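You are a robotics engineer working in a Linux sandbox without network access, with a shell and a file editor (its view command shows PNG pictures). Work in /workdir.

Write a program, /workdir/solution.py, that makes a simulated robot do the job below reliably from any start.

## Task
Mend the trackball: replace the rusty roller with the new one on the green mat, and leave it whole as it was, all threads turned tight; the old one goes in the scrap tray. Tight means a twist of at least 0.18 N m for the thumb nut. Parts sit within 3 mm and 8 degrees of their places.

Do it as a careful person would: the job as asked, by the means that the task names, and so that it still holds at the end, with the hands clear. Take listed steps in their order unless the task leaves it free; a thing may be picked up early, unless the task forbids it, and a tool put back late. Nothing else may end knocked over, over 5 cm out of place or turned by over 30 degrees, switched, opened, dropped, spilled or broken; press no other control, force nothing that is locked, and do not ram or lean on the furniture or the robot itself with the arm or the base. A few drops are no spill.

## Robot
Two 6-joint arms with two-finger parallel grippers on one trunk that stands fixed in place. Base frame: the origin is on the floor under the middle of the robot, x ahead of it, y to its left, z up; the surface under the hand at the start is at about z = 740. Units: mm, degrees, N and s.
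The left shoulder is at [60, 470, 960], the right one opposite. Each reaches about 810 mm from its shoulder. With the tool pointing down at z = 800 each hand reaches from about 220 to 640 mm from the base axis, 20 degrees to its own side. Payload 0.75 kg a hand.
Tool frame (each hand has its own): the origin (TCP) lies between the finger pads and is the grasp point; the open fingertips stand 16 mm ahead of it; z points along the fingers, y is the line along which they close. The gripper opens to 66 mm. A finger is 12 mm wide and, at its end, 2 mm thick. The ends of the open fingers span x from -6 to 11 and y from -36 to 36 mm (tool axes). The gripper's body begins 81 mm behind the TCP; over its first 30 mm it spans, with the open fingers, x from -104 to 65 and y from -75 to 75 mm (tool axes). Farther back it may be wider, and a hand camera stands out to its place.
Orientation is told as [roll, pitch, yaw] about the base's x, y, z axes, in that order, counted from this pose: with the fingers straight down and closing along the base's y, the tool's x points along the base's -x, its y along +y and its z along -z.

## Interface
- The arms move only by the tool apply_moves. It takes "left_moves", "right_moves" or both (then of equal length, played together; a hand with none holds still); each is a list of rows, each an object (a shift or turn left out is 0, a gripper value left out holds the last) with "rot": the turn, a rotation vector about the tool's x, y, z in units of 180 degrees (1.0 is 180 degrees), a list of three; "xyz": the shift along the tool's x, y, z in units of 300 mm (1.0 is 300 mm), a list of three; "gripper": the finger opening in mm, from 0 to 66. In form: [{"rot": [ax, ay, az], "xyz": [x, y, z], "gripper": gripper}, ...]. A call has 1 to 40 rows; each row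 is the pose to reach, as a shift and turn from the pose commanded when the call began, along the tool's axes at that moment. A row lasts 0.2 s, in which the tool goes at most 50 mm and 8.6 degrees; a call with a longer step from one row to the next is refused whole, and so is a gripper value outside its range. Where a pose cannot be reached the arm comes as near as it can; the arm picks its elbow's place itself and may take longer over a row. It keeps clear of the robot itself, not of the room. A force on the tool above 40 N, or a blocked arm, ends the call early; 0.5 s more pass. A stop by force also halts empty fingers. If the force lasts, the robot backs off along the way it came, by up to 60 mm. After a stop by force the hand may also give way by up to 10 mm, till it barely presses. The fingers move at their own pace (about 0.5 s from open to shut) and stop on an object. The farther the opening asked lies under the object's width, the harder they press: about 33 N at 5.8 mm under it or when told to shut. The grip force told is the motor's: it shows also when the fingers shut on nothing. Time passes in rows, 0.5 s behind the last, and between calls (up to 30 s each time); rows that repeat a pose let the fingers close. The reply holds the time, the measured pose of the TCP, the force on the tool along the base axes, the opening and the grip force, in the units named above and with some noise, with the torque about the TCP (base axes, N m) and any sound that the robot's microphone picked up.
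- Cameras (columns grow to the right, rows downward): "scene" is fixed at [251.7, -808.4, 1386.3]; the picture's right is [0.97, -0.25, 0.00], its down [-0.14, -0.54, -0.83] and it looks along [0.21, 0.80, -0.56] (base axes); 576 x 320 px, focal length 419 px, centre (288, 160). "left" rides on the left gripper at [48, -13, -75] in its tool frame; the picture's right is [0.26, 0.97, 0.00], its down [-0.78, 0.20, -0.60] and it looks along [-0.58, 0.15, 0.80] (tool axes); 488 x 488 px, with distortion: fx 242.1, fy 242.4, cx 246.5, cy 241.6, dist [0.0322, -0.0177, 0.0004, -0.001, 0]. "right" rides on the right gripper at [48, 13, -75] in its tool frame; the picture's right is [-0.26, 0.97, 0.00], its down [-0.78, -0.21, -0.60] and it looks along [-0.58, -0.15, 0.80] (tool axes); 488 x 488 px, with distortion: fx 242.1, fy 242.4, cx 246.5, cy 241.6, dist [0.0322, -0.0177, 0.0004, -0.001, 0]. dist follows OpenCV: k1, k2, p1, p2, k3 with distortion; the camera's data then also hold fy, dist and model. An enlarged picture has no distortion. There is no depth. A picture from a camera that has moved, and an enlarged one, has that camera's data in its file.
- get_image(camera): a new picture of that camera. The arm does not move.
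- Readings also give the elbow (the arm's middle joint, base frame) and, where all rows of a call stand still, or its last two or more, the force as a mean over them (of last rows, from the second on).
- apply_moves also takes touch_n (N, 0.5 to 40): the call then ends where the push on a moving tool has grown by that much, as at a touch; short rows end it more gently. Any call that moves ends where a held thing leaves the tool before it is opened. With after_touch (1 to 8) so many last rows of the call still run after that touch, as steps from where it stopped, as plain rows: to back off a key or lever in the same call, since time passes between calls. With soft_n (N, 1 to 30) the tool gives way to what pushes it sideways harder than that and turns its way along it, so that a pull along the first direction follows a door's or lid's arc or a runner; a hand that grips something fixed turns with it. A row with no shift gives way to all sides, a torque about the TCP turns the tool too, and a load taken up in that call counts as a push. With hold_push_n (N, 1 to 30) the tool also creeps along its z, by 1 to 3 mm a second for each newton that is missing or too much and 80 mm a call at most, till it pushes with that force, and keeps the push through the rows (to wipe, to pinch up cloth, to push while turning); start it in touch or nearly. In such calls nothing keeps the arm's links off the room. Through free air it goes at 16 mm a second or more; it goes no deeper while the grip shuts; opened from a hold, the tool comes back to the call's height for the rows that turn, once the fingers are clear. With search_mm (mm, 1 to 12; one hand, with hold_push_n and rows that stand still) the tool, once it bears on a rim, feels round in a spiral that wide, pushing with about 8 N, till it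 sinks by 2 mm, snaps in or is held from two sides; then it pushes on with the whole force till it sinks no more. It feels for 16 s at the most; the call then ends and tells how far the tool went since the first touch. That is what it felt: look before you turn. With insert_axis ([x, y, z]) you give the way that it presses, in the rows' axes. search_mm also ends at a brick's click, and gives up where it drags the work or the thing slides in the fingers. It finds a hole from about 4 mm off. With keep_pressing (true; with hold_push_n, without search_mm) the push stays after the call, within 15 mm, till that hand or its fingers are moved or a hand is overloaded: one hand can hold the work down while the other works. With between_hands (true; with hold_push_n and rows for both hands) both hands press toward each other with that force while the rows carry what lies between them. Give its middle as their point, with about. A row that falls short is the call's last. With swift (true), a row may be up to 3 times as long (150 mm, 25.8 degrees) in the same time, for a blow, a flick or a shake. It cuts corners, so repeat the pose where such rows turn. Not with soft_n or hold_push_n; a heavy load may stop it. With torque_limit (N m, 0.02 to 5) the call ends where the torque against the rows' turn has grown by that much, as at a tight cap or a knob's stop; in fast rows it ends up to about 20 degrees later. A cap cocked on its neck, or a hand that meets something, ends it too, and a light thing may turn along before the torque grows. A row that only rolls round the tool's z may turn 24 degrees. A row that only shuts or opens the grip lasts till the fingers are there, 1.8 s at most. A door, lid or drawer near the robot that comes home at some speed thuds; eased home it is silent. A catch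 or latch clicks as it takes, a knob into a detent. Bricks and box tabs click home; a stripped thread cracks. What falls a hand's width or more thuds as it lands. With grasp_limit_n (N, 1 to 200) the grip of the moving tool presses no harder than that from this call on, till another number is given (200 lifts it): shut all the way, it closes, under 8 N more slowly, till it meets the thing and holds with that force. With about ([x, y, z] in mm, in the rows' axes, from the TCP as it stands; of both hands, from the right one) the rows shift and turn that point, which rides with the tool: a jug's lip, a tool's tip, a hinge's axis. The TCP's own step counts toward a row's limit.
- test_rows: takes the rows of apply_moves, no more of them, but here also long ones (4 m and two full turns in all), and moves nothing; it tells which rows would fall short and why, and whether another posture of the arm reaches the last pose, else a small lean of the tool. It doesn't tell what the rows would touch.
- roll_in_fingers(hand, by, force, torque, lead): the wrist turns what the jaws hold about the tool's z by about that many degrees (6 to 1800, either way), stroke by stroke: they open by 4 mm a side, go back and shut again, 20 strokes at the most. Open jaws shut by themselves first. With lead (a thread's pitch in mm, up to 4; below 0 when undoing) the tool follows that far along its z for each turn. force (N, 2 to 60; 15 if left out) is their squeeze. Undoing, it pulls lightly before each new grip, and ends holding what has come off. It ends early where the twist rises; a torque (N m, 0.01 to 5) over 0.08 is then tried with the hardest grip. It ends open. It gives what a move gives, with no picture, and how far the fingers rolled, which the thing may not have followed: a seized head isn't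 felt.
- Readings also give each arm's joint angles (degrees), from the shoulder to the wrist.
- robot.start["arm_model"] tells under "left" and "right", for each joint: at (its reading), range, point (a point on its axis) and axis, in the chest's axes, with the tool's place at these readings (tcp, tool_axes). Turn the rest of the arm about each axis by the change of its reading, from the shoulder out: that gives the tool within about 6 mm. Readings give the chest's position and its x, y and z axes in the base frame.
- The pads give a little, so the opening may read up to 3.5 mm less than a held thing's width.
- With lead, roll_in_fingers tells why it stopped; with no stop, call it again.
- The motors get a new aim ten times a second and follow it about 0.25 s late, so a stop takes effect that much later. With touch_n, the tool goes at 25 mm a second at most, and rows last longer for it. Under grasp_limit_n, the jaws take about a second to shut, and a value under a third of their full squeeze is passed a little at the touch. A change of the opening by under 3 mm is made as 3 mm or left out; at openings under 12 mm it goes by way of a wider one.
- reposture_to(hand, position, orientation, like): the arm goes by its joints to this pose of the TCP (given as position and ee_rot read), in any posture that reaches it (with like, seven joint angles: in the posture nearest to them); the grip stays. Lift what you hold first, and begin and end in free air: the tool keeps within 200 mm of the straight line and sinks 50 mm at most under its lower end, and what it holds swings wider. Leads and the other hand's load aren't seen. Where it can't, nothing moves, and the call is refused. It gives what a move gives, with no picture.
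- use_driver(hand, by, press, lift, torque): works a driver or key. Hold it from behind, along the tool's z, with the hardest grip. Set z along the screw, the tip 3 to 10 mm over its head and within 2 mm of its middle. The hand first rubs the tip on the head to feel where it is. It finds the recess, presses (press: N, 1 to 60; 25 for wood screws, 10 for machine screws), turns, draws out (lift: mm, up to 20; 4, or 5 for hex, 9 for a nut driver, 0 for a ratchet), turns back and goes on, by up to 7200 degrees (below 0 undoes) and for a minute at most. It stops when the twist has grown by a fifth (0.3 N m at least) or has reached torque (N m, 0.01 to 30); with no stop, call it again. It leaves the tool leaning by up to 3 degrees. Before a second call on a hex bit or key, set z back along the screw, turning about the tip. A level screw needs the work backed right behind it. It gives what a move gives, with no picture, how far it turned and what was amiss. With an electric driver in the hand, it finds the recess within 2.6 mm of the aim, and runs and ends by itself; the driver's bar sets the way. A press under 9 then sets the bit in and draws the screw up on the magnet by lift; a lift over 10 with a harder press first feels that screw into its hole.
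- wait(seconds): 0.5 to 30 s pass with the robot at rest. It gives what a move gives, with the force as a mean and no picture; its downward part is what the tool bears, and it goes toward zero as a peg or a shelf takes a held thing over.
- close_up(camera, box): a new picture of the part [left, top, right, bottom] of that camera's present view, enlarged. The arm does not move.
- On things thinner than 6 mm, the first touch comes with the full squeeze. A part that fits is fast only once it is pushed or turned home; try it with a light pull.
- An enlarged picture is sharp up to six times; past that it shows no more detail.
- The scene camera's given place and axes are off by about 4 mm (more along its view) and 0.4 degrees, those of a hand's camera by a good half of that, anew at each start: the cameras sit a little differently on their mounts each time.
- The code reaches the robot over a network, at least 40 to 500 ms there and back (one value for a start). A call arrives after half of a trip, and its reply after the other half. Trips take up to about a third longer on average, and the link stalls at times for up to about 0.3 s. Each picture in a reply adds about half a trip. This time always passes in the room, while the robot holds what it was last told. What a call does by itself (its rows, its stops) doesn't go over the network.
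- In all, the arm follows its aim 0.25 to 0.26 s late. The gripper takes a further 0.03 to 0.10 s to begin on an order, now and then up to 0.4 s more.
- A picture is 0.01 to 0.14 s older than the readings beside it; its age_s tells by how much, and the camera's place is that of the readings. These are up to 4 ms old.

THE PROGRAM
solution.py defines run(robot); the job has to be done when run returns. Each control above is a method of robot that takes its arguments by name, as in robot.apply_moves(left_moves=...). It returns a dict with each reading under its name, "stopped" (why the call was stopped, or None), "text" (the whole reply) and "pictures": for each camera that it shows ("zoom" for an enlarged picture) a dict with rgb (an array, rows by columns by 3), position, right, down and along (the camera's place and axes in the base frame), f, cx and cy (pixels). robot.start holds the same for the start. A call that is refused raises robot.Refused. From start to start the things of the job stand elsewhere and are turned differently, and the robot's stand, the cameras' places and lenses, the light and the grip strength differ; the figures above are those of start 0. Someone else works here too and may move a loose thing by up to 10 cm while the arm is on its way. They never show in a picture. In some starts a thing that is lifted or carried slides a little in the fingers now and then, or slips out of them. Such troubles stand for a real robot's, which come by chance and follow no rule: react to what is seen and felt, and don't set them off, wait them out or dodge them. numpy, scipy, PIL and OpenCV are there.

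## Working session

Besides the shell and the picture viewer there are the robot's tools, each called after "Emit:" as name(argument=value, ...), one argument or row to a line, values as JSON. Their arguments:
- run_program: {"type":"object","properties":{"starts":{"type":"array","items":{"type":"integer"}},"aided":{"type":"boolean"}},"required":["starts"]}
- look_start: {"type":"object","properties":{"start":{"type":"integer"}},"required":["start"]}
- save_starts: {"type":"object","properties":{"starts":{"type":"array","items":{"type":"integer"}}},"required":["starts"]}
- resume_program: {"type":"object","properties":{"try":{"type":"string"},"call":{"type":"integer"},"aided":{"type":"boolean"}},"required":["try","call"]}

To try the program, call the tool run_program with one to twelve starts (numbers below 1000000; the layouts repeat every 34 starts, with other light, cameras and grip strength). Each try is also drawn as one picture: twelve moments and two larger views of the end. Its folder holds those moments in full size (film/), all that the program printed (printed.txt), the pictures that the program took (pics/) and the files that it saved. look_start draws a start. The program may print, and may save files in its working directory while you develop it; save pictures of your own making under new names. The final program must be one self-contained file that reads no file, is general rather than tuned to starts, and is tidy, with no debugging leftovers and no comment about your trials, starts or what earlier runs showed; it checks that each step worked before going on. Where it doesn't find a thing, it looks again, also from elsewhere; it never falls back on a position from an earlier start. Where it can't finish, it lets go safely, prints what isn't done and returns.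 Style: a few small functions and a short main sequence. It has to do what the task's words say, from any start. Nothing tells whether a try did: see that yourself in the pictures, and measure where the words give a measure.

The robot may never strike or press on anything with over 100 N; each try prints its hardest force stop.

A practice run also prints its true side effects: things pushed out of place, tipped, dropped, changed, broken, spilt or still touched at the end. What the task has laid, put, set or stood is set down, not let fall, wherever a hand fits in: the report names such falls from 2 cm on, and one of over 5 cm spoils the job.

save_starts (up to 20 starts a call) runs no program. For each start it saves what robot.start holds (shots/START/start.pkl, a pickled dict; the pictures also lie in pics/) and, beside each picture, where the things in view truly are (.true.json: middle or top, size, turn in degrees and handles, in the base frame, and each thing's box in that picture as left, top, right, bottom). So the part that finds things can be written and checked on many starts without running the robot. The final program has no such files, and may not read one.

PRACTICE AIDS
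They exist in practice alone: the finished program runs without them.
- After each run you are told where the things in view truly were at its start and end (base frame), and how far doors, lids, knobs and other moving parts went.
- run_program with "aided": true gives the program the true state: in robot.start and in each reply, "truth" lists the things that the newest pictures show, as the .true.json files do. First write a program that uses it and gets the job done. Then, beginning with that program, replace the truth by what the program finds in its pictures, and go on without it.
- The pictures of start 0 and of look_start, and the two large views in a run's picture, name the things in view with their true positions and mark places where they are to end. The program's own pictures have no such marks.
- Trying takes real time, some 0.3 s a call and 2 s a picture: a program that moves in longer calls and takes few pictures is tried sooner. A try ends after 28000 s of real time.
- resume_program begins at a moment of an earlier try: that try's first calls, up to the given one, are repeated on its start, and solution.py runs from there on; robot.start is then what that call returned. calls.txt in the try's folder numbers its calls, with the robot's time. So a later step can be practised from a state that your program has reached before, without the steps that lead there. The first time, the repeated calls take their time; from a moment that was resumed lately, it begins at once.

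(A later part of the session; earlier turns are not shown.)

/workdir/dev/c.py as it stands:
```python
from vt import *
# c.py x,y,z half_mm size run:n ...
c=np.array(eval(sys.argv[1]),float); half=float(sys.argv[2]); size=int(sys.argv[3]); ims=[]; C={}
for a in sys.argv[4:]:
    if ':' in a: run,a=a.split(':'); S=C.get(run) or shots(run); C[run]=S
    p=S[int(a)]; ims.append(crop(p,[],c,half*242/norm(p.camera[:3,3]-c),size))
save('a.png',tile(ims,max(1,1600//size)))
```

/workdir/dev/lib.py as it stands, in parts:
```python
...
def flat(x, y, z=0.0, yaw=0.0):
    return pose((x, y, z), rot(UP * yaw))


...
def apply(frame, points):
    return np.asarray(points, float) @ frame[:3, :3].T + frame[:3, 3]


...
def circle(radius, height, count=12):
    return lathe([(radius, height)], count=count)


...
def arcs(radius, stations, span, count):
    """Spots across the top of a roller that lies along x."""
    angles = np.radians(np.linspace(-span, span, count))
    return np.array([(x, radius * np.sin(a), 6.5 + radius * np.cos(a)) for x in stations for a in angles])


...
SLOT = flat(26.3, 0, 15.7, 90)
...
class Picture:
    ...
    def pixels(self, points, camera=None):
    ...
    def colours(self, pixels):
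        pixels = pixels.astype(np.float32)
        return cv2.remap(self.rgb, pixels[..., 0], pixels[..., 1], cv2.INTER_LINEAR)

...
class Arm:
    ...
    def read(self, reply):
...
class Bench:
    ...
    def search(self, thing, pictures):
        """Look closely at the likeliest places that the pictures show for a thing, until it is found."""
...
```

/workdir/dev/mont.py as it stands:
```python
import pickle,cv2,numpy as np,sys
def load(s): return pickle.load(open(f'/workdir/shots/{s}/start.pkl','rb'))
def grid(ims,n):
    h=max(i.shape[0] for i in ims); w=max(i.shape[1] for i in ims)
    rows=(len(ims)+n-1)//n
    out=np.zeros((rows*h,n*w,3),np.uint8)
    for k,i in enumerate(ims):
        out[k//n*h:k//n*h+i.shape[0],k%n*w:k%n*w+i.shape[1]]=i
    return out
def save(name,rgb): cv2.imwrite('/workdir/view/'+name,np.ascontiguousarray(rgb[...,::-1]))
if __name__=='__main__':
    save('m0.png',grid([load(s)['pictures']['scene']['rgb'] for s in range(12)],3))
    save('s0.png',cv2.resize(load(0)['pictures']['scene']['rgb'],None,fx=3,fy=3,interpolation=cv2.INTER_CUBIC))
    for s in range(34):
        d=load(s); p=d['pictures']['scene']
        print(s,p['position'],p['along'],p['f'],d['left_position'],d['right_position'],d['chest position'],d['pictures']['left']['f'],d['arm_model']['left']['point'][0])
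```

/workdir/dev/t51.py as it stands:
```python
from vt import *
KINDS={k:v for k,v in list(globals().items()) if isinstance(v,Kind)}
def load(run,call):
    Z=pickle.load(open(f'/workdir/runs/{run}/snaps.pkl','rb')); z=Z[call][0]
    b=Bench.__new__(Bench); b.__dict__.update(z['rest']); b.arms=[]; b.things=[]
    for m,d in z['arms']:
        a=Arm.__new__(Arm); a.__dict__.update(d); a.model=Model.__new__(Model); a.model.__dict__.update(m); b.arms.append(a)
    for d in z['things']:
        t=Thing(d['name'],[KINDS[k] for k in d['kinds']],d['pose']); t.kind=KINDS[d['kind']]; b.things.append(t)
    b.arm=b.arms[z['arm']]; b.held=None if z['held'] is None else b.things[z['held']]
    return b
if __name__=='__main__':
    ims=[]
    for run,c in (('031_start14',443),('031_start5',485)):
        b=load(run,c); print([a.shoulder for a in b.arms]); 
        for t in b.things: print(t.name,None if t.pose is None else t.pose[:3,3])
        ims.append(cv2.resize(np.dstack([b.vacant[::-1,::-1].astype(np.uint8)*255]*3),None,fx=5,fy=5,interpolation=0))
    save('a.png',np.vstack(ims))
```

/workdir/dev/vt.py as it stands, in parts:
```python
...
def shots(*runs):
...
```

Emit:
run_program(
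  starts=[14,26,18,19,20,21,22,24,25,27,28,12],
  aided=true,
)

```text
start 14: the program ran to its end; ended at 1861 s after 1053 calls; force stops 0; side effects: none; picture: runs/032_start14/film.png
truly, at the start (base frame, mm): roller middle [372.0, -181.0, 753.0], turned 171.0 degrees; yellow ball middle [445.0, 80.0, 786.0], turned -90.0 degrees; trackball cover middle [445.0, 80.0, 799.0], turned -90.0 degrees; thumb nut middle [397.0, 128.0, 804.0], turned -90.0 degrees; thumb nut middle [493.0, 32.0, 804.0], turned -90.0 degrees; scrap tray top [402.0, -76.0, 751.0], turned -74.0 degrees; scrap tray middle [402.0, -76.0, 758.0], turned -74.0 degrees; yellow cloth middle [403.0, -347.0, 759.0], its own corners [[445.0, -449.0, 741.0], [428.0, -341.0, 741.0], [294.0, -259.0, 742.0], [481.0, -343.0, 742.0]], 25% lying open; trackball case middle [445.0, 80.0, 777.0], turned -90.0 degrees; green mat middle [415.0, 80.0, 751.0], turned -90.0 degrees; trackball leaflet middle [719.0, -245.0, 873.0], turned -90.0 degrees; pocket spray middle [305.0, -557.0, 783.0], turned -90.0 degrees
truly, at the end (base frame, mm): yellow ball middle [451.0, 76.0, 786.0], turned -17.0 degrees; trackball cover middle [450.0, 76.0, 799.0], turned -92.0 degrees; thumb nut middle [404.0, 126.0, 804.0], turned -172.0 degrees; thumb nut middle [497.0, 26.0, 804.0], turned -113.0 degrees; rusty roller middle [404.0, -77.0, 758.0], turned -130.0 degrees; scrap tray top [403.0, -76.0, 751.0], turned -74.0 degrees; yellow cloth middle [403.0, -347.0, 759.0], its own corners [[445.0, -449.0, 741.0], [428.0, -341.0, 741.0], [294.0, -259.0, 742.0], [481.0, -343.0, 742.0]], 25% lying open; pocket spray middle [305.0, -557.0, 783.0], turned -90.0 degrees; dusting brush middle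 [305.0, -620.0, 777.0], turned -90.0 degrees; blue spray cap middle [305.0, -683.0, 753.0], turned 90.0 degrees; yellow arcade button middle [649.0, 460.0, 756.0], turned 90.0 degrees; scrap tray middle [403.0, -76.0, 758.0], turned -74.0 degrees; swab tube middle [305.0, -746.0, 780.0], turned -90.0 degrees; green mat middle [415.0, 80.0, 751.0], turned -90.0 degrees; trackball case middle [451.0, 76.0, 777.0], turned -92.0 degrees; black tray middle [470.0, -675.0, 754.0], turned -90.0 degrees
A thumb nut is tight at 0.47 N m.
A thumb nut is tight at 0.28 N m.

start 26: the program ran to its end; ended at 3024 s after 1545 calls; force stops 0; side effects: none; picture: runs/032_start26/film.png
truly, at the start (base frame, mm): roller middle [303.0, -135.0, 747.0], turned -137.0 degrees; yellow ball middle [495.0, 80.0, 786.0], turned -90.0 degrees; trackball cover middle [495.0, 80.0, 799.0], turned -90.0 degrees; thumb nut middle [447.0, 128.0, 804.0], turned -90.0 degrees; thumb nut middle [543.0, 32.0, 804.0], turned -90.0 degrees; scrap tray top [478.0, -122.0, 751.0], turned -174.0 degrees; scrap tray middle [478.0, -122.0, 758.0], turned -174.0 degrees; yellow cloth middle [453.0, -347.0, 759.0], its own corners [[495.0, -449.0, 741.0], [478.0, -341.0, 741.0], [344.0, -259.0, 742.0], [531.0, -343.0, 742.0]], 25% lying open; trackball case middle [495.0, 80.0, 777.0], turned -90.0 degrees; green mat middle [465.0, 80.0, 751.0], turned -90.0 degrees; trackball leaflet middle [769.0, -245.0, 873.0], turned -90.0 degrees; pocket spray middle [355.0, -557.0, 783.0], turned -90.0 degrees
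truly, at the end (base frame, mm): yellow ball middle [494.0, 81.0, 786.0], turned -17.0 degrees; trackball cover middle [494.0, 82.0, 799.0], turned -94.0 degrees; thumb nut middle [450.0, 132.0, 804.0], turned 143.0 degrees; thumb nut middle [539.0, 31.0, 804.0], turned -111.0 degrees; rusty roller middle [478.0, -122.0, 758.0], turned -126.0 degrees; scrap tray top [478.0, -122.0, 751.0], turned -174.0 degrees; yellow cloth middle [453.0, -347.0, 759.0], its own corners [[495.0, -449.0, 741.0], [478.0, -341.0, 741.0], [344.0, -259.0, 742.0], [531.0, -343.0, 742.0]], 25% lying open; pocket spray middle [355.0, -557.0, 783.0], turned -90.0 degrees; dusting brush middle [355.0, -620.0, 777.0], turned -90.0 degrees; pink arcade button middle [555.0, 460.0, 756.0], turned 90.0 degrees; orange arcade button middle [555.0, 528.0, 756.0], turned 90.0 degrees; blue spray cap middle [355.0, -683.0, 753.0], turned 90.0 degrees; teal arcade button middle [627.0, 460.0, 756.0], turned 90.0 degrees; scrap tray middle [478.0, -122.0, 758.0], turned -174.0 degrees; white arcade button middle [627.0, 528.0, 756.0], turned 90.0 degrees; swab tube middle [355.0, -746.0, 780.0], turned -90.0 degrees
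A thumb nut is tight at 0.35 N m.
A thumb nut is tight at 0.18 N m.

start 18: the program ran to its end; ended at 1708 s after 1104 calls; force stops 0; side effects: none; picture: runs/032_start18/film.png
truly, at the start (base frame, mm): roller middle [321.0, 72.0, 753.0], turned 72.0 degrees; yellow ball middle [445.0, 130.0, 786.0], turned -90.0 degrees; trackball cover middle [445.0, 130.0, 799.0], turned -90.0 degrees; thumb nut middle [397.0, 178.0, 804.0], turned -90.0 degrees; thumb nut middle [493.0, 82.0, 804.0], turned -90.0 degrees; scrap tray top [451.0, -50.0, 751.0], turned -29.0 degrees; scrap tray middle [451.0, -50.0, 758.0], turned -29.0 degrees; trackball case middle [445.0, 130.0, 777.0], turned -90.0 degrees; green mat middle [415.0, 130.0, 751.0], turned -90.0 degrees; yellow cloth middle [403.0, -297.0, 759.0], its own corners [[445.0, -399.0, 741.0], [429.0, -291.0, 741.0], [294.0, -209.0, 742.0], [481.0, -293.0, 742.0]], 25% lying open; gamepad leaflet middle [719.0, 240.0, 873.0], turned -90.0 degrees; trackball leaflet middle [719.0, -195.0, 873.0], turned -90.0 degrees
truly, at the end (base frame, mm): yellow ball middle [450.0, 128.0, 786.0], turned -16.0 degrees; trackball cover middle [450.0, 128.0, 799.0], turned -91.0 degrees; thumb nut middle [403.0, 177.0, 804.0], turned 171.0 degrees; thumb nut middle [497.0, 79.0, 804.0], turned 4.0 degrees; rusty roller middle [452.0, -55.0, 758.0], turned -114.0 degrees; scrap tray top [451.0, -50.0, 751.0], turned -29.0 degrees; pocket spray middle [305.0, -507.0, 783.0], turned -90.0 degrees; yellow cloth middle [403.0, -297.0, 759.0], its own corners [[445.0, -399.0, 741.0], [429.0, -291.0, 741.0], [294.0, -209.0, 742.0], [481.0, -293.0, 742.0]], 25% lying open; dusting brush middle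 [305.0, -570.0, 777.0], turned -90.0 degrees; blue spray cap middle [305.0, -633.0, 753.0], turned 90.0 degrees; swab tube middle [305.0, -696.0, 780.0], turned -90.0 degrees; trackball case middle [450.0, 128.0, 777.0], turned -91.0 degrees; green mat middle [415.0, 130.0, 751.0], turned -90.0 degrees; black tray middle [470.0, -625.0, 754.0], turned -90.0 degrees; red tube cap middle [305.0, -759.0, 750.0], turned 90.0 degrees
A thumb nut is tight at 0.32 N m.
A thumb nut is tight at 0.30 N m.

start 19: the program ran to its end; ended at 2058 s after 1163 calls; force stops 0; side effects: none; picture: runs/032_start19/film.png
truly, at the start (base frame, mm): roller middle [391.0, -122.0, 753.0], turned -108.0 degrees; yellow ball middle [445.0, 80.0, 786.0], turned -90.0 degrees; trackball cover middle [445.0, 80.0, 799.0], turned -90.0 degrees; thumb nut middle [397.0, 128.0, 804.0], turned -90.0 degrees; thumb nut middle [493.0, 32.0, 804.0], turned -90.0 degrees; scrap tray top [504.0, -98.0, 751.0], turned -97.0 degrees; trackball case middle [445.0, 80.0, 777.0], turned -90.0 degrees; green mat middle [415.0, 80.0, 751.0], turned -90.0 degrees; scrap tray middle [504.0, -98.0, 758.0], turned -97.0 degrees; yellow cloth middle [403.0, -347.0, 759.0], its own corners [[445.0, -449.0, 741.0], [428.0, -341.0, 741.0], [294.0, -259.0, 742.0], [481.0, -343.0, 742.0]], 25% lying open; gamepad leaflet middle [719.0, 190.0, 873.0], turned -90.0 degrees; trackball leaflet middle [722.0, -248.0, 873.0], turned -89.0 degrees
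truly, at the end (base frame, mm): yellow ball middle [441.0, 86.0, 786.0], turned -73.0 degrees; trackball cover middle [441.0, 87.0, 799.0], turned -89.0 degrees; thumb nut middle [392.0, 133.0, 804.0], turned 86.0 degrees; thumb nut middle [419.0, -2.0, 754.0], turned -26.0 degrees; rusty roller middle [504.0, -96.0, 758.0], turned -98.0 degrees; scrap tray top [504.0, -98.0, 751.0], turned -97.0 degrees; yellow cloth middle [403.0, -347.0, 759.0], its own corners [[445.0, -449.0, 741.0], [428.0, -341.0, 741.0], [294.0, -259.0, 742.0], [481.0, -343.0, 742.0]], 25% lying open; pocket spray middle [305.0, -557.0, 783.0], turned -90.0 degrees; dusting brush middle [305.0, -620.0, 777.0], turned -90.0 degrees; blue spray cap middle [305.0, -683.0, 753.0], turned 90.0 degrees; trackball case middle [441.0, 86.0, 777.0], turned -89.0 degrees; swab tube middle [305.0, -746.0, 780.0], turned -90.0 degrees; green mat middle [415.0, 80.0, 751.0], turned -90.0 degrees; scrap tray middle [504.0, -98.0, 758.0], turned -97.0 degrees; black tray middle [470.0, -675.0, 754.0], turned -90.0 degrees
A thumb nut is tight at 0.35 N m.
The trackball is not mended: the fingers did not close on the thumb nut.

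start 20: the program ran to its end; ended at 896 s after 441 calls; force stops 0; side effects: none; picture: runs/032_start20/film.png
truly, at the start (base frame, mm): roller middle [523.0, -46.0, 753.0], turned 48.0 degrees; yellow ball middle [445.0, 80.0, 786.0], turned -90.0 degrees; trackball cover middle [445.0, 80.0, 799.0], turned -90.0 degrees; thumb nut middle [397.0, 128.0, 804.0], turned -90.0 degrees; thumb nut middle [493.0, 32.0, 804.0], turned -90.0 degrees; scrap tray top [434.0, -148.0, 751.0], turned -86.0 degrees; scrap tray middle [434.0, -148.0, 758.0], turned -86.0 degrees; yellow cloth middle [403.0, -347.0, 759.0], its own corners [[445.0, -449.0, 741.0], [429.0, -341.0, 741.0], [294.0, -259.0, 742.0], [481.0, -343.0, 742.0]], 25% lying open; trackball case middle [445.0, 80.0, 777.0], turned -90.0 degrees; green mat middle [415.0, 80.0, 751.0], turned -90.0 degrees; trackball leaflet middle [673.0, -247.0, 873.0], turned -90.0 degrees; gamepad leaflet middle [719.0, 190.0, 873.0], turned -90.0 degrees; pink arcade button middle [505.0, 460.0, 756.0], turned 90.0 degrees; teal arcade button middle [577.0, 460.0, 756.0], turned 90.0 degrees
truly, at the end (base frame, mm): roller middle [522.0, -45.0, 754.0], turned 48.0 degrees; roller middle [433.0, 56.0, 769.0], turned 151.0 degrees; roller middle [472.0, 79.0, 769.0], turned -89.0 degrees; yellow ball middle [500.0, 220.0, 776.0], turned -74.0 degrees; trackball cover middle [380.0, 270.0, 753.0], turned -75.0 degrees; thumb nut middle [317.0, 25.0, 754.0], turned 141.0 degrees; thumb nut middle [313.0, -31.0, 754.0], turned 30.0 degrees; rusty roller middle [432.0, 101.0, 769.0], turned 31.0 degrees; scrap tray top [434.0, -148.0, 751.0], turned -86.0 degrees; yellow cloth middle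 [403.0, -347.0, 759.0], its own corners [[445.0, -449.0, 741.0], [429.0, -341.0, 741.0], [294.0, -259.0, 742.0], [481.0, -343.0, 742.0]], 25% lying open; pocket spray middle [305.0, -557.0, 783.0], turned -90.0 degrees; pink arcade button middle [505.0, 460.0, 756.0], turned 90.0 degrees; dusting brush middle [305.0, -620.0, 777.0], turned -90.0 degrees; orange arcade button middle [505.0, 528.0, 756.0], turned 90.0 degrees; teal arcade button middle [577.0, 460.0, 756.0], turned 90.0 degrees; white arcade button middle [577.0, 528.0, 756.0], turned 90.0 degrees
The trackball is not mended: no roller looks rusty.

start 21: the program ran to its end; ended at 1822 s after 1031 calls; force stops 0; side effects: none; picture: runs/032_start21/film.png
truly, at the start (base frame, mm): roller middle [302.0, -13.0, 753.0], turned -112.0 degrees; yellow ball middle [445.0, 80.0, 786.0], turned -90.0 degrees; trackball cover middle [445.0, 80.0, 799.0], turned -90.0 degrees; thumb nut middle [397.0, 128.0, 804.0], turned -90.0 degrees; thumb nut middle [493.0, 32.0, 804.0], turned -90.0 degrees; scrap tray top [437.0, -137.0, 751.0], turned 128.0 degrees; scrap tray middle [437.0, -137.0, 758.0], turned 128.0 degrees; trackball case middle [445.0, 80.0, 777.0], turned -90.0 degrees; green mat middle [415.0, 80.0, 751.0], turned -90.0 degrees; yellow cloth middle [403.0, -347.0, 759.0], its own corners [[445.0, -449.0, 741.0], [428.0, -341.0, 741.0], [294.0, -259.0, 742.0], [481.0, -343.0, 742.0]], 25% lying open; gamepad leaflet middle [719.0, 190.0, 873.0], turned -90.0 degrees; teal arcade button middle [577.0, 460.0, 756.0], turned 90.0 degrees; orange arcade button middle [505.0, 528.0, 756.0], turned 90.0 degrees; yellow arcade button middle [649.0, 460.0, 756.0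], turned 90.0 degrees; trackball leaflet middle [719.0, -245.0, 873.0], turned -90.0 degrees
truly, at the end (base frame, mm): yellow ball middle [449.0, 77.0, 786.0], turned -19.0 degrees; trackball cover middle [449.0, 77.0, 799.0], turned -92.0 degrees; thumb nut middle [403.0, 127.0, 804.0], turned -128.0 degrees; thumb nut middle [495.0, 27.0, 804.0], turned 140.0 degrees; rusty roller middle [439.0, -131.0, 758.0], turned -142.0 degrees; scrap tray top [437.0, -137.0, 751.0], turned 128.0 degrees; yellow cloth middle [403.0, -347.0, 759.0], its own corners [[445.0, -449.0, 741.0], [428.0, -341.0, 741.0], [294.0, -259.0, 742.0], [481.0, -343.0, 742.0]], 25% lying open; pocket spray middle [305.0, -557.0, 783.0], turned -90.0 degrees; dusting brush middle [305.0, -620.0, 777.0], turned -90.0 degrees; scrap tray middle [437.0, -137.0, 758.0], turned 128.0 degrees; blue spray cap middle [305.0, -683.0, 753.0], turned 90.0 degrees; swab tube middle [305.0, -746.0, 780.0], turned -90.0 degrees; trackball case middle [449.0, 77.0, 777.0], turned -92.0 degrees; green mat middle [415.0, 80.0, 751.0], turned -90.0 degrees; black tray middle [470.0, -675.0, 754.0], turned -90.0 degrees; trackball leaflet middle [719.0, -245.0, 873.0], turned -90.0 degrees
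A thumb nut is tight at 0.30 N m.
A thumb nut is tight at 0.33 N m.

start 22: the program ran to its end; ended at 2030 s after 1328 calls; force stops 0; side effects: none; picture: runs/032_start22/film.png
truly, at the start (base frame, mm): roller middle [403.0, -28.0, 753.0], turned 76.0 degrees; yellow ball middle [445.0, 80.0, 786.0], turned -90.0 degrees; trackball cover middle [445.0, 80.0, 799.0], turned -90.0 degrees; thumb nut middle [397.0, 128.0, 804.0], turned -90.0 degrees; thumb nut middle [493.0, 32.0, 804.0], turned -90.0 degrees; scrap tray top [431.0, -133.0, 751.0], turned -99.0 degrees; trackball case middle [445.0, 80.0, 777.0], turned -90.0 degrees; green mat middle [415.0, 80.0, 751.0], turned -90.0 degrees; scrap tray middle [431.0, -133.0, 758.0], turned -99.0 degrees; gamepad leaflet middle [719.0, 190.0, 873.0], turned -90.0 degrees; pink arcade button middle [505.0, 460.0, 756.0], turned 90.0 degrees; yellow cloth middle [403.0, -347.0, 759.0], its own corners [[445.0, -449.0, 741.0], [429.0, -341.0, 741.0], [294.0, -259.0, 742.0], [481.0, -343.0, 742.0]], 25% lying open; teal arcade button middle [577.0, 460.0, 756.0], turned 90.0 degrees; orange arcade button middle [505.0, 528.0, 756.0], turned 90.0 degrees
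truly, at the end (base frame, mm): yellow ball middle [449.0, 77.0, 786.0], turned -73.0 degrees; trackball cover middle [449.0, 77.0, 799.0], turned -91.0 degrees; thumb nut middle [402.0, 126.0, 804.0], turned 145.0 degrees; thumb nut middle [496.0, 29.0, 804.0], turned 109.0 degrees; rusty roller middle [431.0, -126.0, 758.0], turned -126.0 degrees; scrap tray top [431.0, -133.0, 751.0], turned -99.0 degrees; yellow cloth middle [403.0, -347.0, 759.0], its own corners [[445.0, -449.0, 741.0], [429.0, -341.0, 741.0], [294.0, -259.0, 742.0], [481.0, -343.0, 742.0]], 25% lying open; pocket spray middle [305.0, -557.0, 783.0], turned -90.0 degrees; pink arcade button middle [505.0, 460.0, 756.0], turned 90.0 degrees; dusting brush middle [305.0, -620.0, 777.0], turned -90.0 degrees; orange arcade button middle [505.0, 528.0, 756.0], turned 90.0 degrees; teal arcade button middle [577.0, 460.0, 756.0], turned 90.0 degrees; white arcade button middle [577.0, 528.0, 756.0], turned 90.0 degrees; scrap tray middle [431.0, -133.0, 758.0], turned -99.0 degrees; blue spray cap middle [305.0, -683.0, 753.0], turned 90.0 degrees; yellow arcade button middle [649.0, 460.0, 756.0], turned 90.0 degrees
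A thumb nut is tight at 0.37 N m.
A thumb nut is tight at 0.29 N m.

start 24: the program ran to its end; ended at 1844 s after 1101 calls; force stops 0; side effects: none; picture: runs/032_start24/film.png
truly, at the start (base frame, mm): roller middle [497.0, 191.0, 753.0], turned -32.0 degrees; yellow ball middle [495.0, 80.0, 786.0], turned -90.0 degrees; trackball cover middle [495.0, 80.0, 799.0], turned -90.0 degrees; thumb nut middle [447.0, 128.0, 804.0], turned -90.0 degrees; thumb nut middle [543.0, 32.0, 804.0], turned -90.0 degrees; scrap tray top [473.0, -122.0, 751.0], turned -17.0 degrees; scrap tray middle [473.0, -122.0, 758.0], turned -17.0 degrees; trackball case middle [495.0, 80.0, 777.0], turned -90.0 degrees; green mat middle [465.0, 80.0, 751.0], turned -90.0 degrees; yellow cloth middle [453.0, -347.0, 759.0], its own corners [[495.0, -449.0, 741.0], [478.0, -341.0, 741.0], [344.0, -259.0, 742.0], [531.0, -343.0, 742.0]], 25% lying open
truly, at the end (base frame, mm): roller middle [513.0, 70.0, 769.0], turned -99.0 degrees; yellow ball middle [487.0, 75.0, 786.0], turned -83.0 degrees; trackball cover middle [486.0, 74.0, 799.0], turned -99.0 degrees; thumb nut middle [447.0, 130.0, 804.0], turned 91.0 degrees; thumb nut middle [527.0, 20.0, 804.0], turned 27.0 degrees; rusty roller middle [475.0, -120.0, 758.0], turned -150.0 degrees; scrap tray top [473.0, -121.0, 751.0], turned -17.0 degrees; yellow cloth middle [453.0, -347.0, 759.0], its own corners [[495.0, -449.0, 741.0], [478.0, -341.0, 741.0], [344.0, -259.0, 742.0], [531.0, -343.0, 742.0]], 25% lying open; pocket spray middle [355.0, -557.0, 783.0], turned -90.0 degrees; dusting brush middle [355.0, -620.0, 777.0], turned -90.0 degrees; pink arcade button middle [555.0, 460.0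, 756.0], turned 90.0 degrees; orange arcade button middle [555.0, 528.0, 756.0], turned 90.0 degrees; teal arcade button middle [627.0, 460.0, 756.0], turned 90.0 degrees; blue spray cap middle [355.0, -683.0, 753.0], turned 90.0 degrees; scrap tray middle [473.0, -121.0, 758.0], turned -17.0 degrees; white arcade button middle [627.0, 528.0, 756.0], turned 90.0 degrees
A thumb nut is tight at 0.34 N m.
A thumb nut is tight at 0.22 N m.

start 25: the program ran to its end; ended at 2259 s after 1195 calls; force stops 0; side effects: none; picture: runs/032_start25/film.png
truly, at the start (base frame, mm): roller middle [351.0, 105.0, 753.0], turned -106.0 degrees; yellow ball middle [495.0, 80.0, 786.0], turned -90.0 degrees; trackball cover middle [495.0, 80.0, 799.0], turned -90.0 degrees; thumb nut middle [447.0, 128.0, 804.0], turned -90.0 degrees; thumb nut middle [543.0, 32.0, 804.0], turned -90.0 degrees; scrap tray top [550.0, -79.0, 751.0], turned 78.0 degrees; trackball case middle [495.0, 80.0, 777.0], turned -90.0 degrees; green mat middle [465.0, 80.0, 751.0], turned -90.0 degrees; pink arcade button middle [555.0, 460.0, 756.0], turned 90.0 degrees; scrap tray middle [550.0, -79.0, 758.0], turned 78.0 degrees; teal arcade button middle [627.0, 460.0, 756.0], turned 90.0 degrees; yellow cloth middle [453.0, -347.0, 759.0], its own corners [[495.0, -449.0, 741.0], [478.0, -341.0, 741.0], [344.0, -259.0, 742.0], [531.0, -343.0, 742.0]], 25% lying open
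truly, at the end (base frame, mm): roller middle [516.0, 74.0, 769.0], turned -96.0 degrees; yellow ball middle [489.0, 77.0, 786.0], turned -22.0 degrees; trackball cover middle [490.0, 76.0, 799.0], turned -96.0 degrees; thumb nut middle [447.0, 129.0, 804.0], turned 83.0 degrees; thumb nut middle [532.0, 24.0, 804.0], turned 21.0 degrees; rusty roller middle [548.0, -80.0, 758.0], turned -164.0 degrees; scrap tray top [550.0, -78.0, 751.0], turned 78.0 degrees; pocket spray middle [355.0, -557.0, 783.0], turned -90.0 degrees; yellow cloth middle [453.0, -347.0, 759.0], its own corners [[495.0, -449.0, 741.0], [478.0, -341.0, 741.0], [344.0, -259.0, 742.0], [531.0, -343.0, 742.0]], 25% lying open; dusting brush middle [355.0, -620.0, 777.0], turned -90.0 degrees; blue spray cap middle [355.0, -683.0, 753.0], turned 90.0 degrees; teal arcade button middle [627.0, 460.0, 756.0], turned 90.0 degrees; swab tube middle [355.0, -746.0, 780.0], turned -90.0 degrees; green mat middle [464.0, 81.0, 751.0], turned -90.0 degrees; trackball case middle [489.0, 77.0, 777.0], turned -96.0 degrees; yellow arcade button middle [699.0, 460.0, 756.0], turned 90.0 degrees
A thumb nut is tight at 0.30 N m.
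A thumb nut is tight at 0.34 N m.

start 27: the program ran to its end; ended at 845 s after 463 calls; force stops 0; side effects: none; picture: runs/032_start27/film.png
truly, at the start (base frame, mm): roller middle [313.0, 51.0, 753.0], turned 27.0 degrees; yellow ball middle [445.0, 80.0, 786.0], turned -90.0 degrees; trackball cover middle [445.0, 80.0, 799.0], turned -90.0 degrees; thumb nut middle [397.0, 128.0, 804.0], turned -90.0 degrees; thumb nut middle [493.0, 32.0, 804.0], turned -90.0 degrees; scrap tray top [493.0, -73.0, 751.0], turned -13.0 degrees; scrap tray middle [493.0, -73.0, 758.0], turned -13.0 degrees; trackball case middle [445.0, 80.0, 777.0], turned -90.0 degrees; green mat middle [415.0, 80.0, 751.0], turned -90.0 degrees; yellow cloth middle [403.0, -347.0, 759.0], its own corners [[445.0, -449.0, 741.0], [429.0, -341.0, 741.0], [294.0, -259.0, 742.0], [481.0, -343.0, 742.0]], 25% lying open
truly, at the end (base frame, mm): roller middle [433.0, 55.0, 769.0], turned 151.0 degrees; roller middle [472.0, 79.0, 769.0], turned -89.0 degrees; yellow ball middle [500.0, 220.0, 776.0], turned -74.0 degrees; trackball cover middle [383.0, 271.0, 753.0], turned -75.0 degrees; thumb nut middle [316.0, -6.0, 754.0], turned 169.0 degrees; thumb nut middle [308.0, -49.0, 754.0], turned -49.0 degrees; rusty roller middle [432.0, 101.0, 769.0], turned 31.0 degrees; scrap tray top [493.0, -73.0, 751.0], turned -13.0 degrees; yellow cloth middle [403.0, -347.0, 759.0], its own corners [[445.0, -449.0, 741.0], [429.0, -341.0, 741.0], [294.0, -259.0, 742.0], [481.0, -343.0, 742.0]], 25% lying open; pocket spray middle [305.0, -557.0, 783.0], turned -90.0 degrees; pink arcade button middle [505.0, 460.0, 756.0], turned 90.0 degrees; dusting brush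 middle [305.0, -620.0, 777.0], turned -90.0 degrees; orange arcade button middle [505.0, 528.0, 756.0], turned 90.0 degrees; teal arcade button middle [577.0, 460.0, 756.0], turned 90.0 degrees; white arcade button middle [577.0, 528.0, 756.0], turned 90.0 degrees; blue spray cap middle [305.0, -683.0, 753.0], turned 90.0 degrees
The trackball is not mended: no roller looks rusty.

start 28: the program ran to its end; ended at 2575 s after 1267 calls; force stops 0; side effects: none; picture: runs/032_start28/film.png
truly, at the start (base frame, mm): roller middle [297.0, -220.0, 753.0], turned -46.0 degrees; yellow ball middle [445.0, 30.0, 786.0], turned -90.0 degrees; trackball cover middle [445.0, 30.0, 799.0], turned -90.0 degrees; thumb nut middle [397.0, 78.0, 804.0], turned -90.0 degrees; thumb nut middle [493.0, -18.0, 804.0], turned -90.0 degrees; scrap tray top [445.0, -163.0, 751.0], turned -134.0 degrees; trackball case middle [445.0, 30.0, 777.0], turned -90.0 degrees; green mat middle [415.0, 30.0, 751.0], turned -90.0 degrees; scrap tray middle [445.0, -163.0, 758.0], turned -134.0 degrees; yellow cloth middle [403.0, -397.0, 759.0], its own corners [[445.0, -499.0, 741.0], [428.0, -391.0, 741.0], [294.0, -309.0, 742.0], [481.0, -393.0, 742.0]], 25% lying open; gamepad leaflet middle [719.0, 140.0, 873.0], turned -90.0 degrees
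truly, at the end (base frame, mm): yellow ball middle [463.0, 15.0, 786.0], turned -99.0 degrees; trackball cover middle [463.0, 15.0, 799.0], turned -102.0 degrees; thumb nut middle [426.0, 72.0, 804.0], turned 174.0 degrees; thumb nut middle [500.0, -42.0, 804.0], turned -43.0 degrees; rusty roller middle [452.0, -161.0, 758.0], turned 44.0 degrees; scrap tray top [445.0, -163.0, 751.0], turned -134.0 degrees; yellow cloth middle [403.0, -397.0, 759.0], its own corners [[445.0, -499.0, 741.0], [428.0, -391.0, 741.0], [294.0, -309.0, 742.0], [481.0, -393.0, 742.0]], 25% lying open; pink arcade button middle [505.0, 410.0, 756.0], turned 90.0 degrees; pocket spray middle [305.0, -607.0, 783.0], turned -90.0 degrees; orange arcade button middle [505.0, 478.0, 756.0], turned 90.0 degrees; teal arcade button middle [577.0, 410.0, 756.0], turned 90.0 degrees; dusting brush middle [305.0, -670.0, 777.0], turned -90.0 degrees; white arcade button middle [577.0, 478.0, 756.0], turned 90.0 degrees; scrap tray middle [445.0, -163.0, 758.0], turned -134.0 degrees; yellow arcade button middle [649.0, 410.0, 756.0], turned 90.0 degrees; blue arcade button middle [649.0, 478.0, 756.0], turned 90.0 degrees
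A thumb nut is tight at 0.40 N m.
A thumb nut is tight at 0.31 N m.

start 12: the program ran to its end; ended at 1763 s after 1074 calls; force stops 0; side effects: none; picture: runs/032_start12/film.png
truly, at the start (base frame, mm): roller middle [329.0, 19.0, 753.0], turned -62.0 degrees; yellow ball middle [445.0, 30.0, 786.0], turned -90.0 degrees; trackball cover middle [445.0, 30.0, 799.0], turned -90.0 degrees; thumb nut middle [397.0, 78.0, 804.0], turned -90.0 degrees; thumb nut middle [493.0, -18.0, 804.0], turned -90.0 degrees; scrap tray top [476.0, -133.0, 751.0], turned 69.0 degrees; trackball case middle [445.0, 30.0, 777.0], turned -90.0 degrees; green mat middle [415.0, 30.0, 751.0], turned -90.0 degrees; scrap tray middle [476.0, -133.0, 758.0], turned 69.0 degrees; gamepad leaflet middle [719.0, 140.0, 873.0], turned -90.0 degrees; pink arcade button middle [505.0, 410.0, 756.0], turned 90.0 degrees; teal arcade button middle [577.0, 410.0, 756.0], turned 90.0 degrees; yellow cloth middle [403.0, -397.0, 759.0], its own corners [[445.0, -499.0, 741.0], [428.0, -391.0, 741.0], [294.0, -309.0, 742.0], [481.0, -393.0, 742.0]], 25% lying open; orange arcade button middle [505.0, 478.0, 756.0], turned 90.0 degrees; yellow arcade button middle [649.0, 410.0, 756.0], turned 90.0 degrees
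truly, at the end (base frame, mm): yellow ball middle [448.0, 25.0, 786.0], turned -79.0 degrees; trackball cover middle [449.0, 24.0, 799.0], turned -93.0 degrees; thumb nut middle [402.0, 75.0, 804.0], turned -168.0 degrees; thumb nut middle [494.0, -25.0, 804.0], turned 106.0 degrees; rusty roller middle [474.0, -134.0, 758.0], turned -149.0 degrees; scrap tray top [476.0, -133.0, 751.0], turned 69.0 degrees; yellow cloth middle [403.0, -397.0, 759.0], its own corners [[445.0, -499.0, 741.0], [428.0, -391.0, 741.0], [294.0, -309.0, 742.0], [481.0, -393.0, 742.0]], 25% lying open; pink arcade button middle [505.0, 410.0, 756.0], turned 90.0 degrees; orange arcade button middle [505.0, 478.0, 756.0], turned 90.0 degrees; pocket spray middle [305.0, -607.0, 783.0], turned -90.0 degrees; teal arcade button middle [577.0, 410.0, 756.0], turned 90.0 degrees; white arcade button middle [577.0, 478.0, 756.0], turned 90.0 degrees; dusting brush middle [305.0, -670.0, 777.0], turned -90.0 degrees; scrap tray middle [476.0, -133.0, 758.0], turned 69.0 degrees; yellow arcade button middle [649.0, 410.0, 756.0], turned 90.0 degrees; blue arcade button middle [649.0, 478.0, 756.0], turned 90.0 degrees
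A thumb nut is tight at 0.33 N m.
A thumb nut is tight at 0.28 N m.
```

```bash
cd /workdir; for d in runs/032_*; do echo == $d; grep -E 'TROUBLE|PINPOINT|  !|END' $d/notes.txt | cut -c1-150; done; tail -5 runs/032_start20/notes.txt;  tail -5 runs/032_start27/notes.txt
```

```text
== runs/032_start12
   ! 331 ['stopped in row 6 (left hand): the held thing left the tool; the commanded pose is now the measured one']
TROUBLE 331 the left arm was stopped: stopped in row 6 (left hand): the held thing left the tool; the commanded pose is now the measured one
END 1074 cpu 175 looks 185
== runs/032_start14
TROUBLE 838 the thumb nut is not as it was
END 1053 cpu 189 looks 197
== runs/032_start18
END 1104 cpu 176 looks 174
== runs/032_start19
   ! 582 ['stopped in row 1 (left hand): the held thing left the tool; the commanded pose is now the measured one']
TROUBLE 582 the left arm was stopped: stopped in row 1 (left hand): the held thing left the tool; the commanded pose is now the measured one
  PINPOINT 605 new roller 8.201100095653036 -> [15.  25.6 15.1]
   ! 871 ['stopped in row 7 (left hand): the held thing left the tool; the commanded pose is now the measured one']
TROUBLE 871 the left arm was stopped: stopped in row 7 (left hand): the held thing left the tool; the commanded pose is now the measured one
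TROUBLE 902 the fingers did not close on the thumb nut
TROUBLE 964 the fingers do not get round the thumb nut
TROUBLE 1004 the fingers did not close on the thumb nut
TROUBLE 1028 the thumb nut is not as it was
TROUBLE 1100 the fingers do not get round the thumb nut
TROUBLE 1145 the fingers did not close on the thumb nut
END 1163 cpu 193 looks 199
== runs/032_start20
END 441 cpu 123 looks 109
== runs/032_start21
END 1031 cpu 172 looks 180
== runs/032_start22
END 1328 cpu 173 looks 184
== runs/032_start24
END 1101 cpu 169 looks 186
== runs/032_start25
END 1195 cpu 165 looks 191
== runs/032_start26
TROUBLE 353 the thumb nut does not come free
   ! 592 ['stopped in row 4 (left hand): the held thing left the tool; the commanded pose is now the measured one']
TROUBLE 592 the left arm was stopped: stopped in row 4 (left hand): the held thing left the tool; the commanded pose is now the measured one
  PINPOINT 626 rusty roller 8.19816869375707 -> [ 9.7 18.3 16.6]
TROUBLE 641 the fingers did not close on the rusty roller
TROUBLE 673 the fingers did not close on the rusty roller
   ! 713 ['stopped in row 11 (left hand): the held thing left the tool; the commanded pose is now the measured one']
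TROUBLE 713 the left arm was stopped: stopped in row 11 (left hand): the held thing left the tool; the commanded pose is now the measured one
TROUBLE 832 the new roller is not as it was
   ! 1051 ['stopped in row 5 (left hand): the held thing left the tool; the commanded pose is now the measured one']
TROUBLE 1051 the left arm was stopped: stopped in row 5 (left hand): the held thing left the tool; the commanded pose is now the measured one
END 1545 cpu 219 looks 237
== runs/032_start27
END 463 cpu 117 looks 112
== runs/032_start28
   ! 269 ['stopped in row 14 (right hand): the held thing left the tool; the commanded pose is now the measured one']
TROUBLE 269 the right arm was stopped: stopped in row 14 (right hand): the held thing left the tool; the commanded pose is now the measured one
TROUBLE 735 the cover does not go down into its place
TROUBLE 824 the thumb nut is not as it was
END 1267 cpu 194 looks 198
  see 436 case  [30.5 -1.1  0.   1. ] true [31.  -1.  30.5] -89.0 0
  see 438 case  [30.6 -1.4 -0.1  1. ] true [31.  -1.  30.5] -89.0 0
  see 440 case  [30.5 -1.2  0.3  1. ] true [31.  -1.  30.5] -89.0 0
free_hand 440 l
END 441 cpu 123 looks 109
  see 458 case  [30.2 -1.2  0.2  0.9] true [30.  -1.  30.5] -89.0 0
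  see 460 case  [30.2 -1.6  0.   0.9] true [30.  -1.  30.5] -89.0 0
  see 462 case  [30.2 -1.3  0.1  1. ] true [30.  -1.  30.5] -89.0 0
free_hand 462 l
END 463 cpu 117 looks 112
```

```bash
cd /workdir/dev; python3 c.py 30,0,22 50 400 032_start20:436 438 032_start27:458 460 031_start14:556 031_start26:725; cat > t56.py <<'E'
from vt import *
import re
from t51 import load
for d in sorted(glob.glob('/workdir/runs/03[12]_*')):
    run=d.split('/')[-1]; t=open(d+'/notes.txt').read(); S=shots(run)
    m=re.search(r'see (\d+) case  \[(.*?)\]',t); p=S[int(m[1])]; c=flat(*map(float,m[2].split()))
    cols=[np.median(p.colours(p.pixels(apply(c@flat(0,0,0,a)@SLOT,arcs(3,(0,-9,9,-5,5),40,2))[None]))[0],0).round() for a in (120,0,240)]
    m=re.search(r'see (\d+) cover  \[(.*?)\]',t); q=S[int(m[1])]; c=flat(*map(float,m[2].split()))
    print(run[4:],p.side[0],*cols,q.side[0],np.median(q.colours(q.pixels(apply(c,circle(40,3.5))[None]))[0],0).round())
E
python3 t56.py
```

```text
start11 l [117.  70.  47.] [161. 158. 147.] [224. 218. 203.] r [242. 230. 194.]
start12 l [88. 59. 46.] [126. 138. 142.] [160. 172. 176.] l [177. 183. 169.]
start14 l [101.  63.  46.] [133. 137. 137.] [188. 190. 187.] l [209. 203. 180.]
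start15 l [122.  81.  62.] [170. 179. 176.] [212. 220. 215.] l [211. 209. 189.]
start16 l [104.  64.  47.] [132. 134. 133.] [173. 174. 169.] l [189. 181. 162.]
start17 l [118.  72.  51.] [159. 158. 151.] [206. 202. 193.] l [210. 198. 169.]
start26 l [122.  76.  54.] [162. 164. 160.] [216. 216. 209.] l [226. 217. 190.]
start29 l [108.  70.  51.] [137. 146. 143.] [197. 202. 198.] l [203. 201. 176.]
start30 l [119.  72.  48.] [149. 147. 138.] [220. 213. 201.] l [207. 193. 161.]
start5 l [127.  79.  56.] [170. 169. 163.] [221. 218. 209.] l [225. 213. 186.]
start7 l [125.  78.  56.] [161. 160. 157.] [230. 229. 224.] l [217. 206. 179.]
start8 l [122.  77.  58.] [147. 151. 152.] [211. 212. 210.] l [231. 223. 200.]
start12 l [87. 57. 43.] [125. 136. 140.] [154. 166. 169.] l [177. 183. 169.]
start14 l [102.  64.  46.] [126. 130. 130.] [184. 188. 184.] l [210. 203. 181.]
start18 l [107.  70.  51.] [140. 144. 141.] [185. 192. 189.] l [198. 195. 174.]
start19 l [115.  76.  56.] [161. 169. 171.] [220. 224. 224.] l [206. 202. 184.]
start20 l [98. 71. 55.] [122. 144. 153.] [192. 217. 223.] l [183. 200. 190.]
start21 l [105.  62.  43.] [153. 149. 142.] [191. 186. 174.] l [202. 186. 156.]
start22 l [107.  65.  45.] [155. 154. 148.] [199. 197. 190.] l [214. 200. 171.]
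start24 l [109.  69.  49.] [153. 158. 150.] [204. 207. 199.] l [209. 205. 177.]
start25 l [101.  68.  54.] [146. 160. 166.] [186. 200. 206.] l [199. 206. 196.]
start26 l [131.  81.  59.] [159. 161. 156.] [230. 230. 224.] l [227. 217. 190.]
start27 l [101.  70.  57.] [133. 147. 156.] [191. 207. 217.] l [193. 203. 194.]
start28 l [111.  68.  47.] [146. 146. 135.] [194. 193. 182.] l [234. 220. 185.]
```

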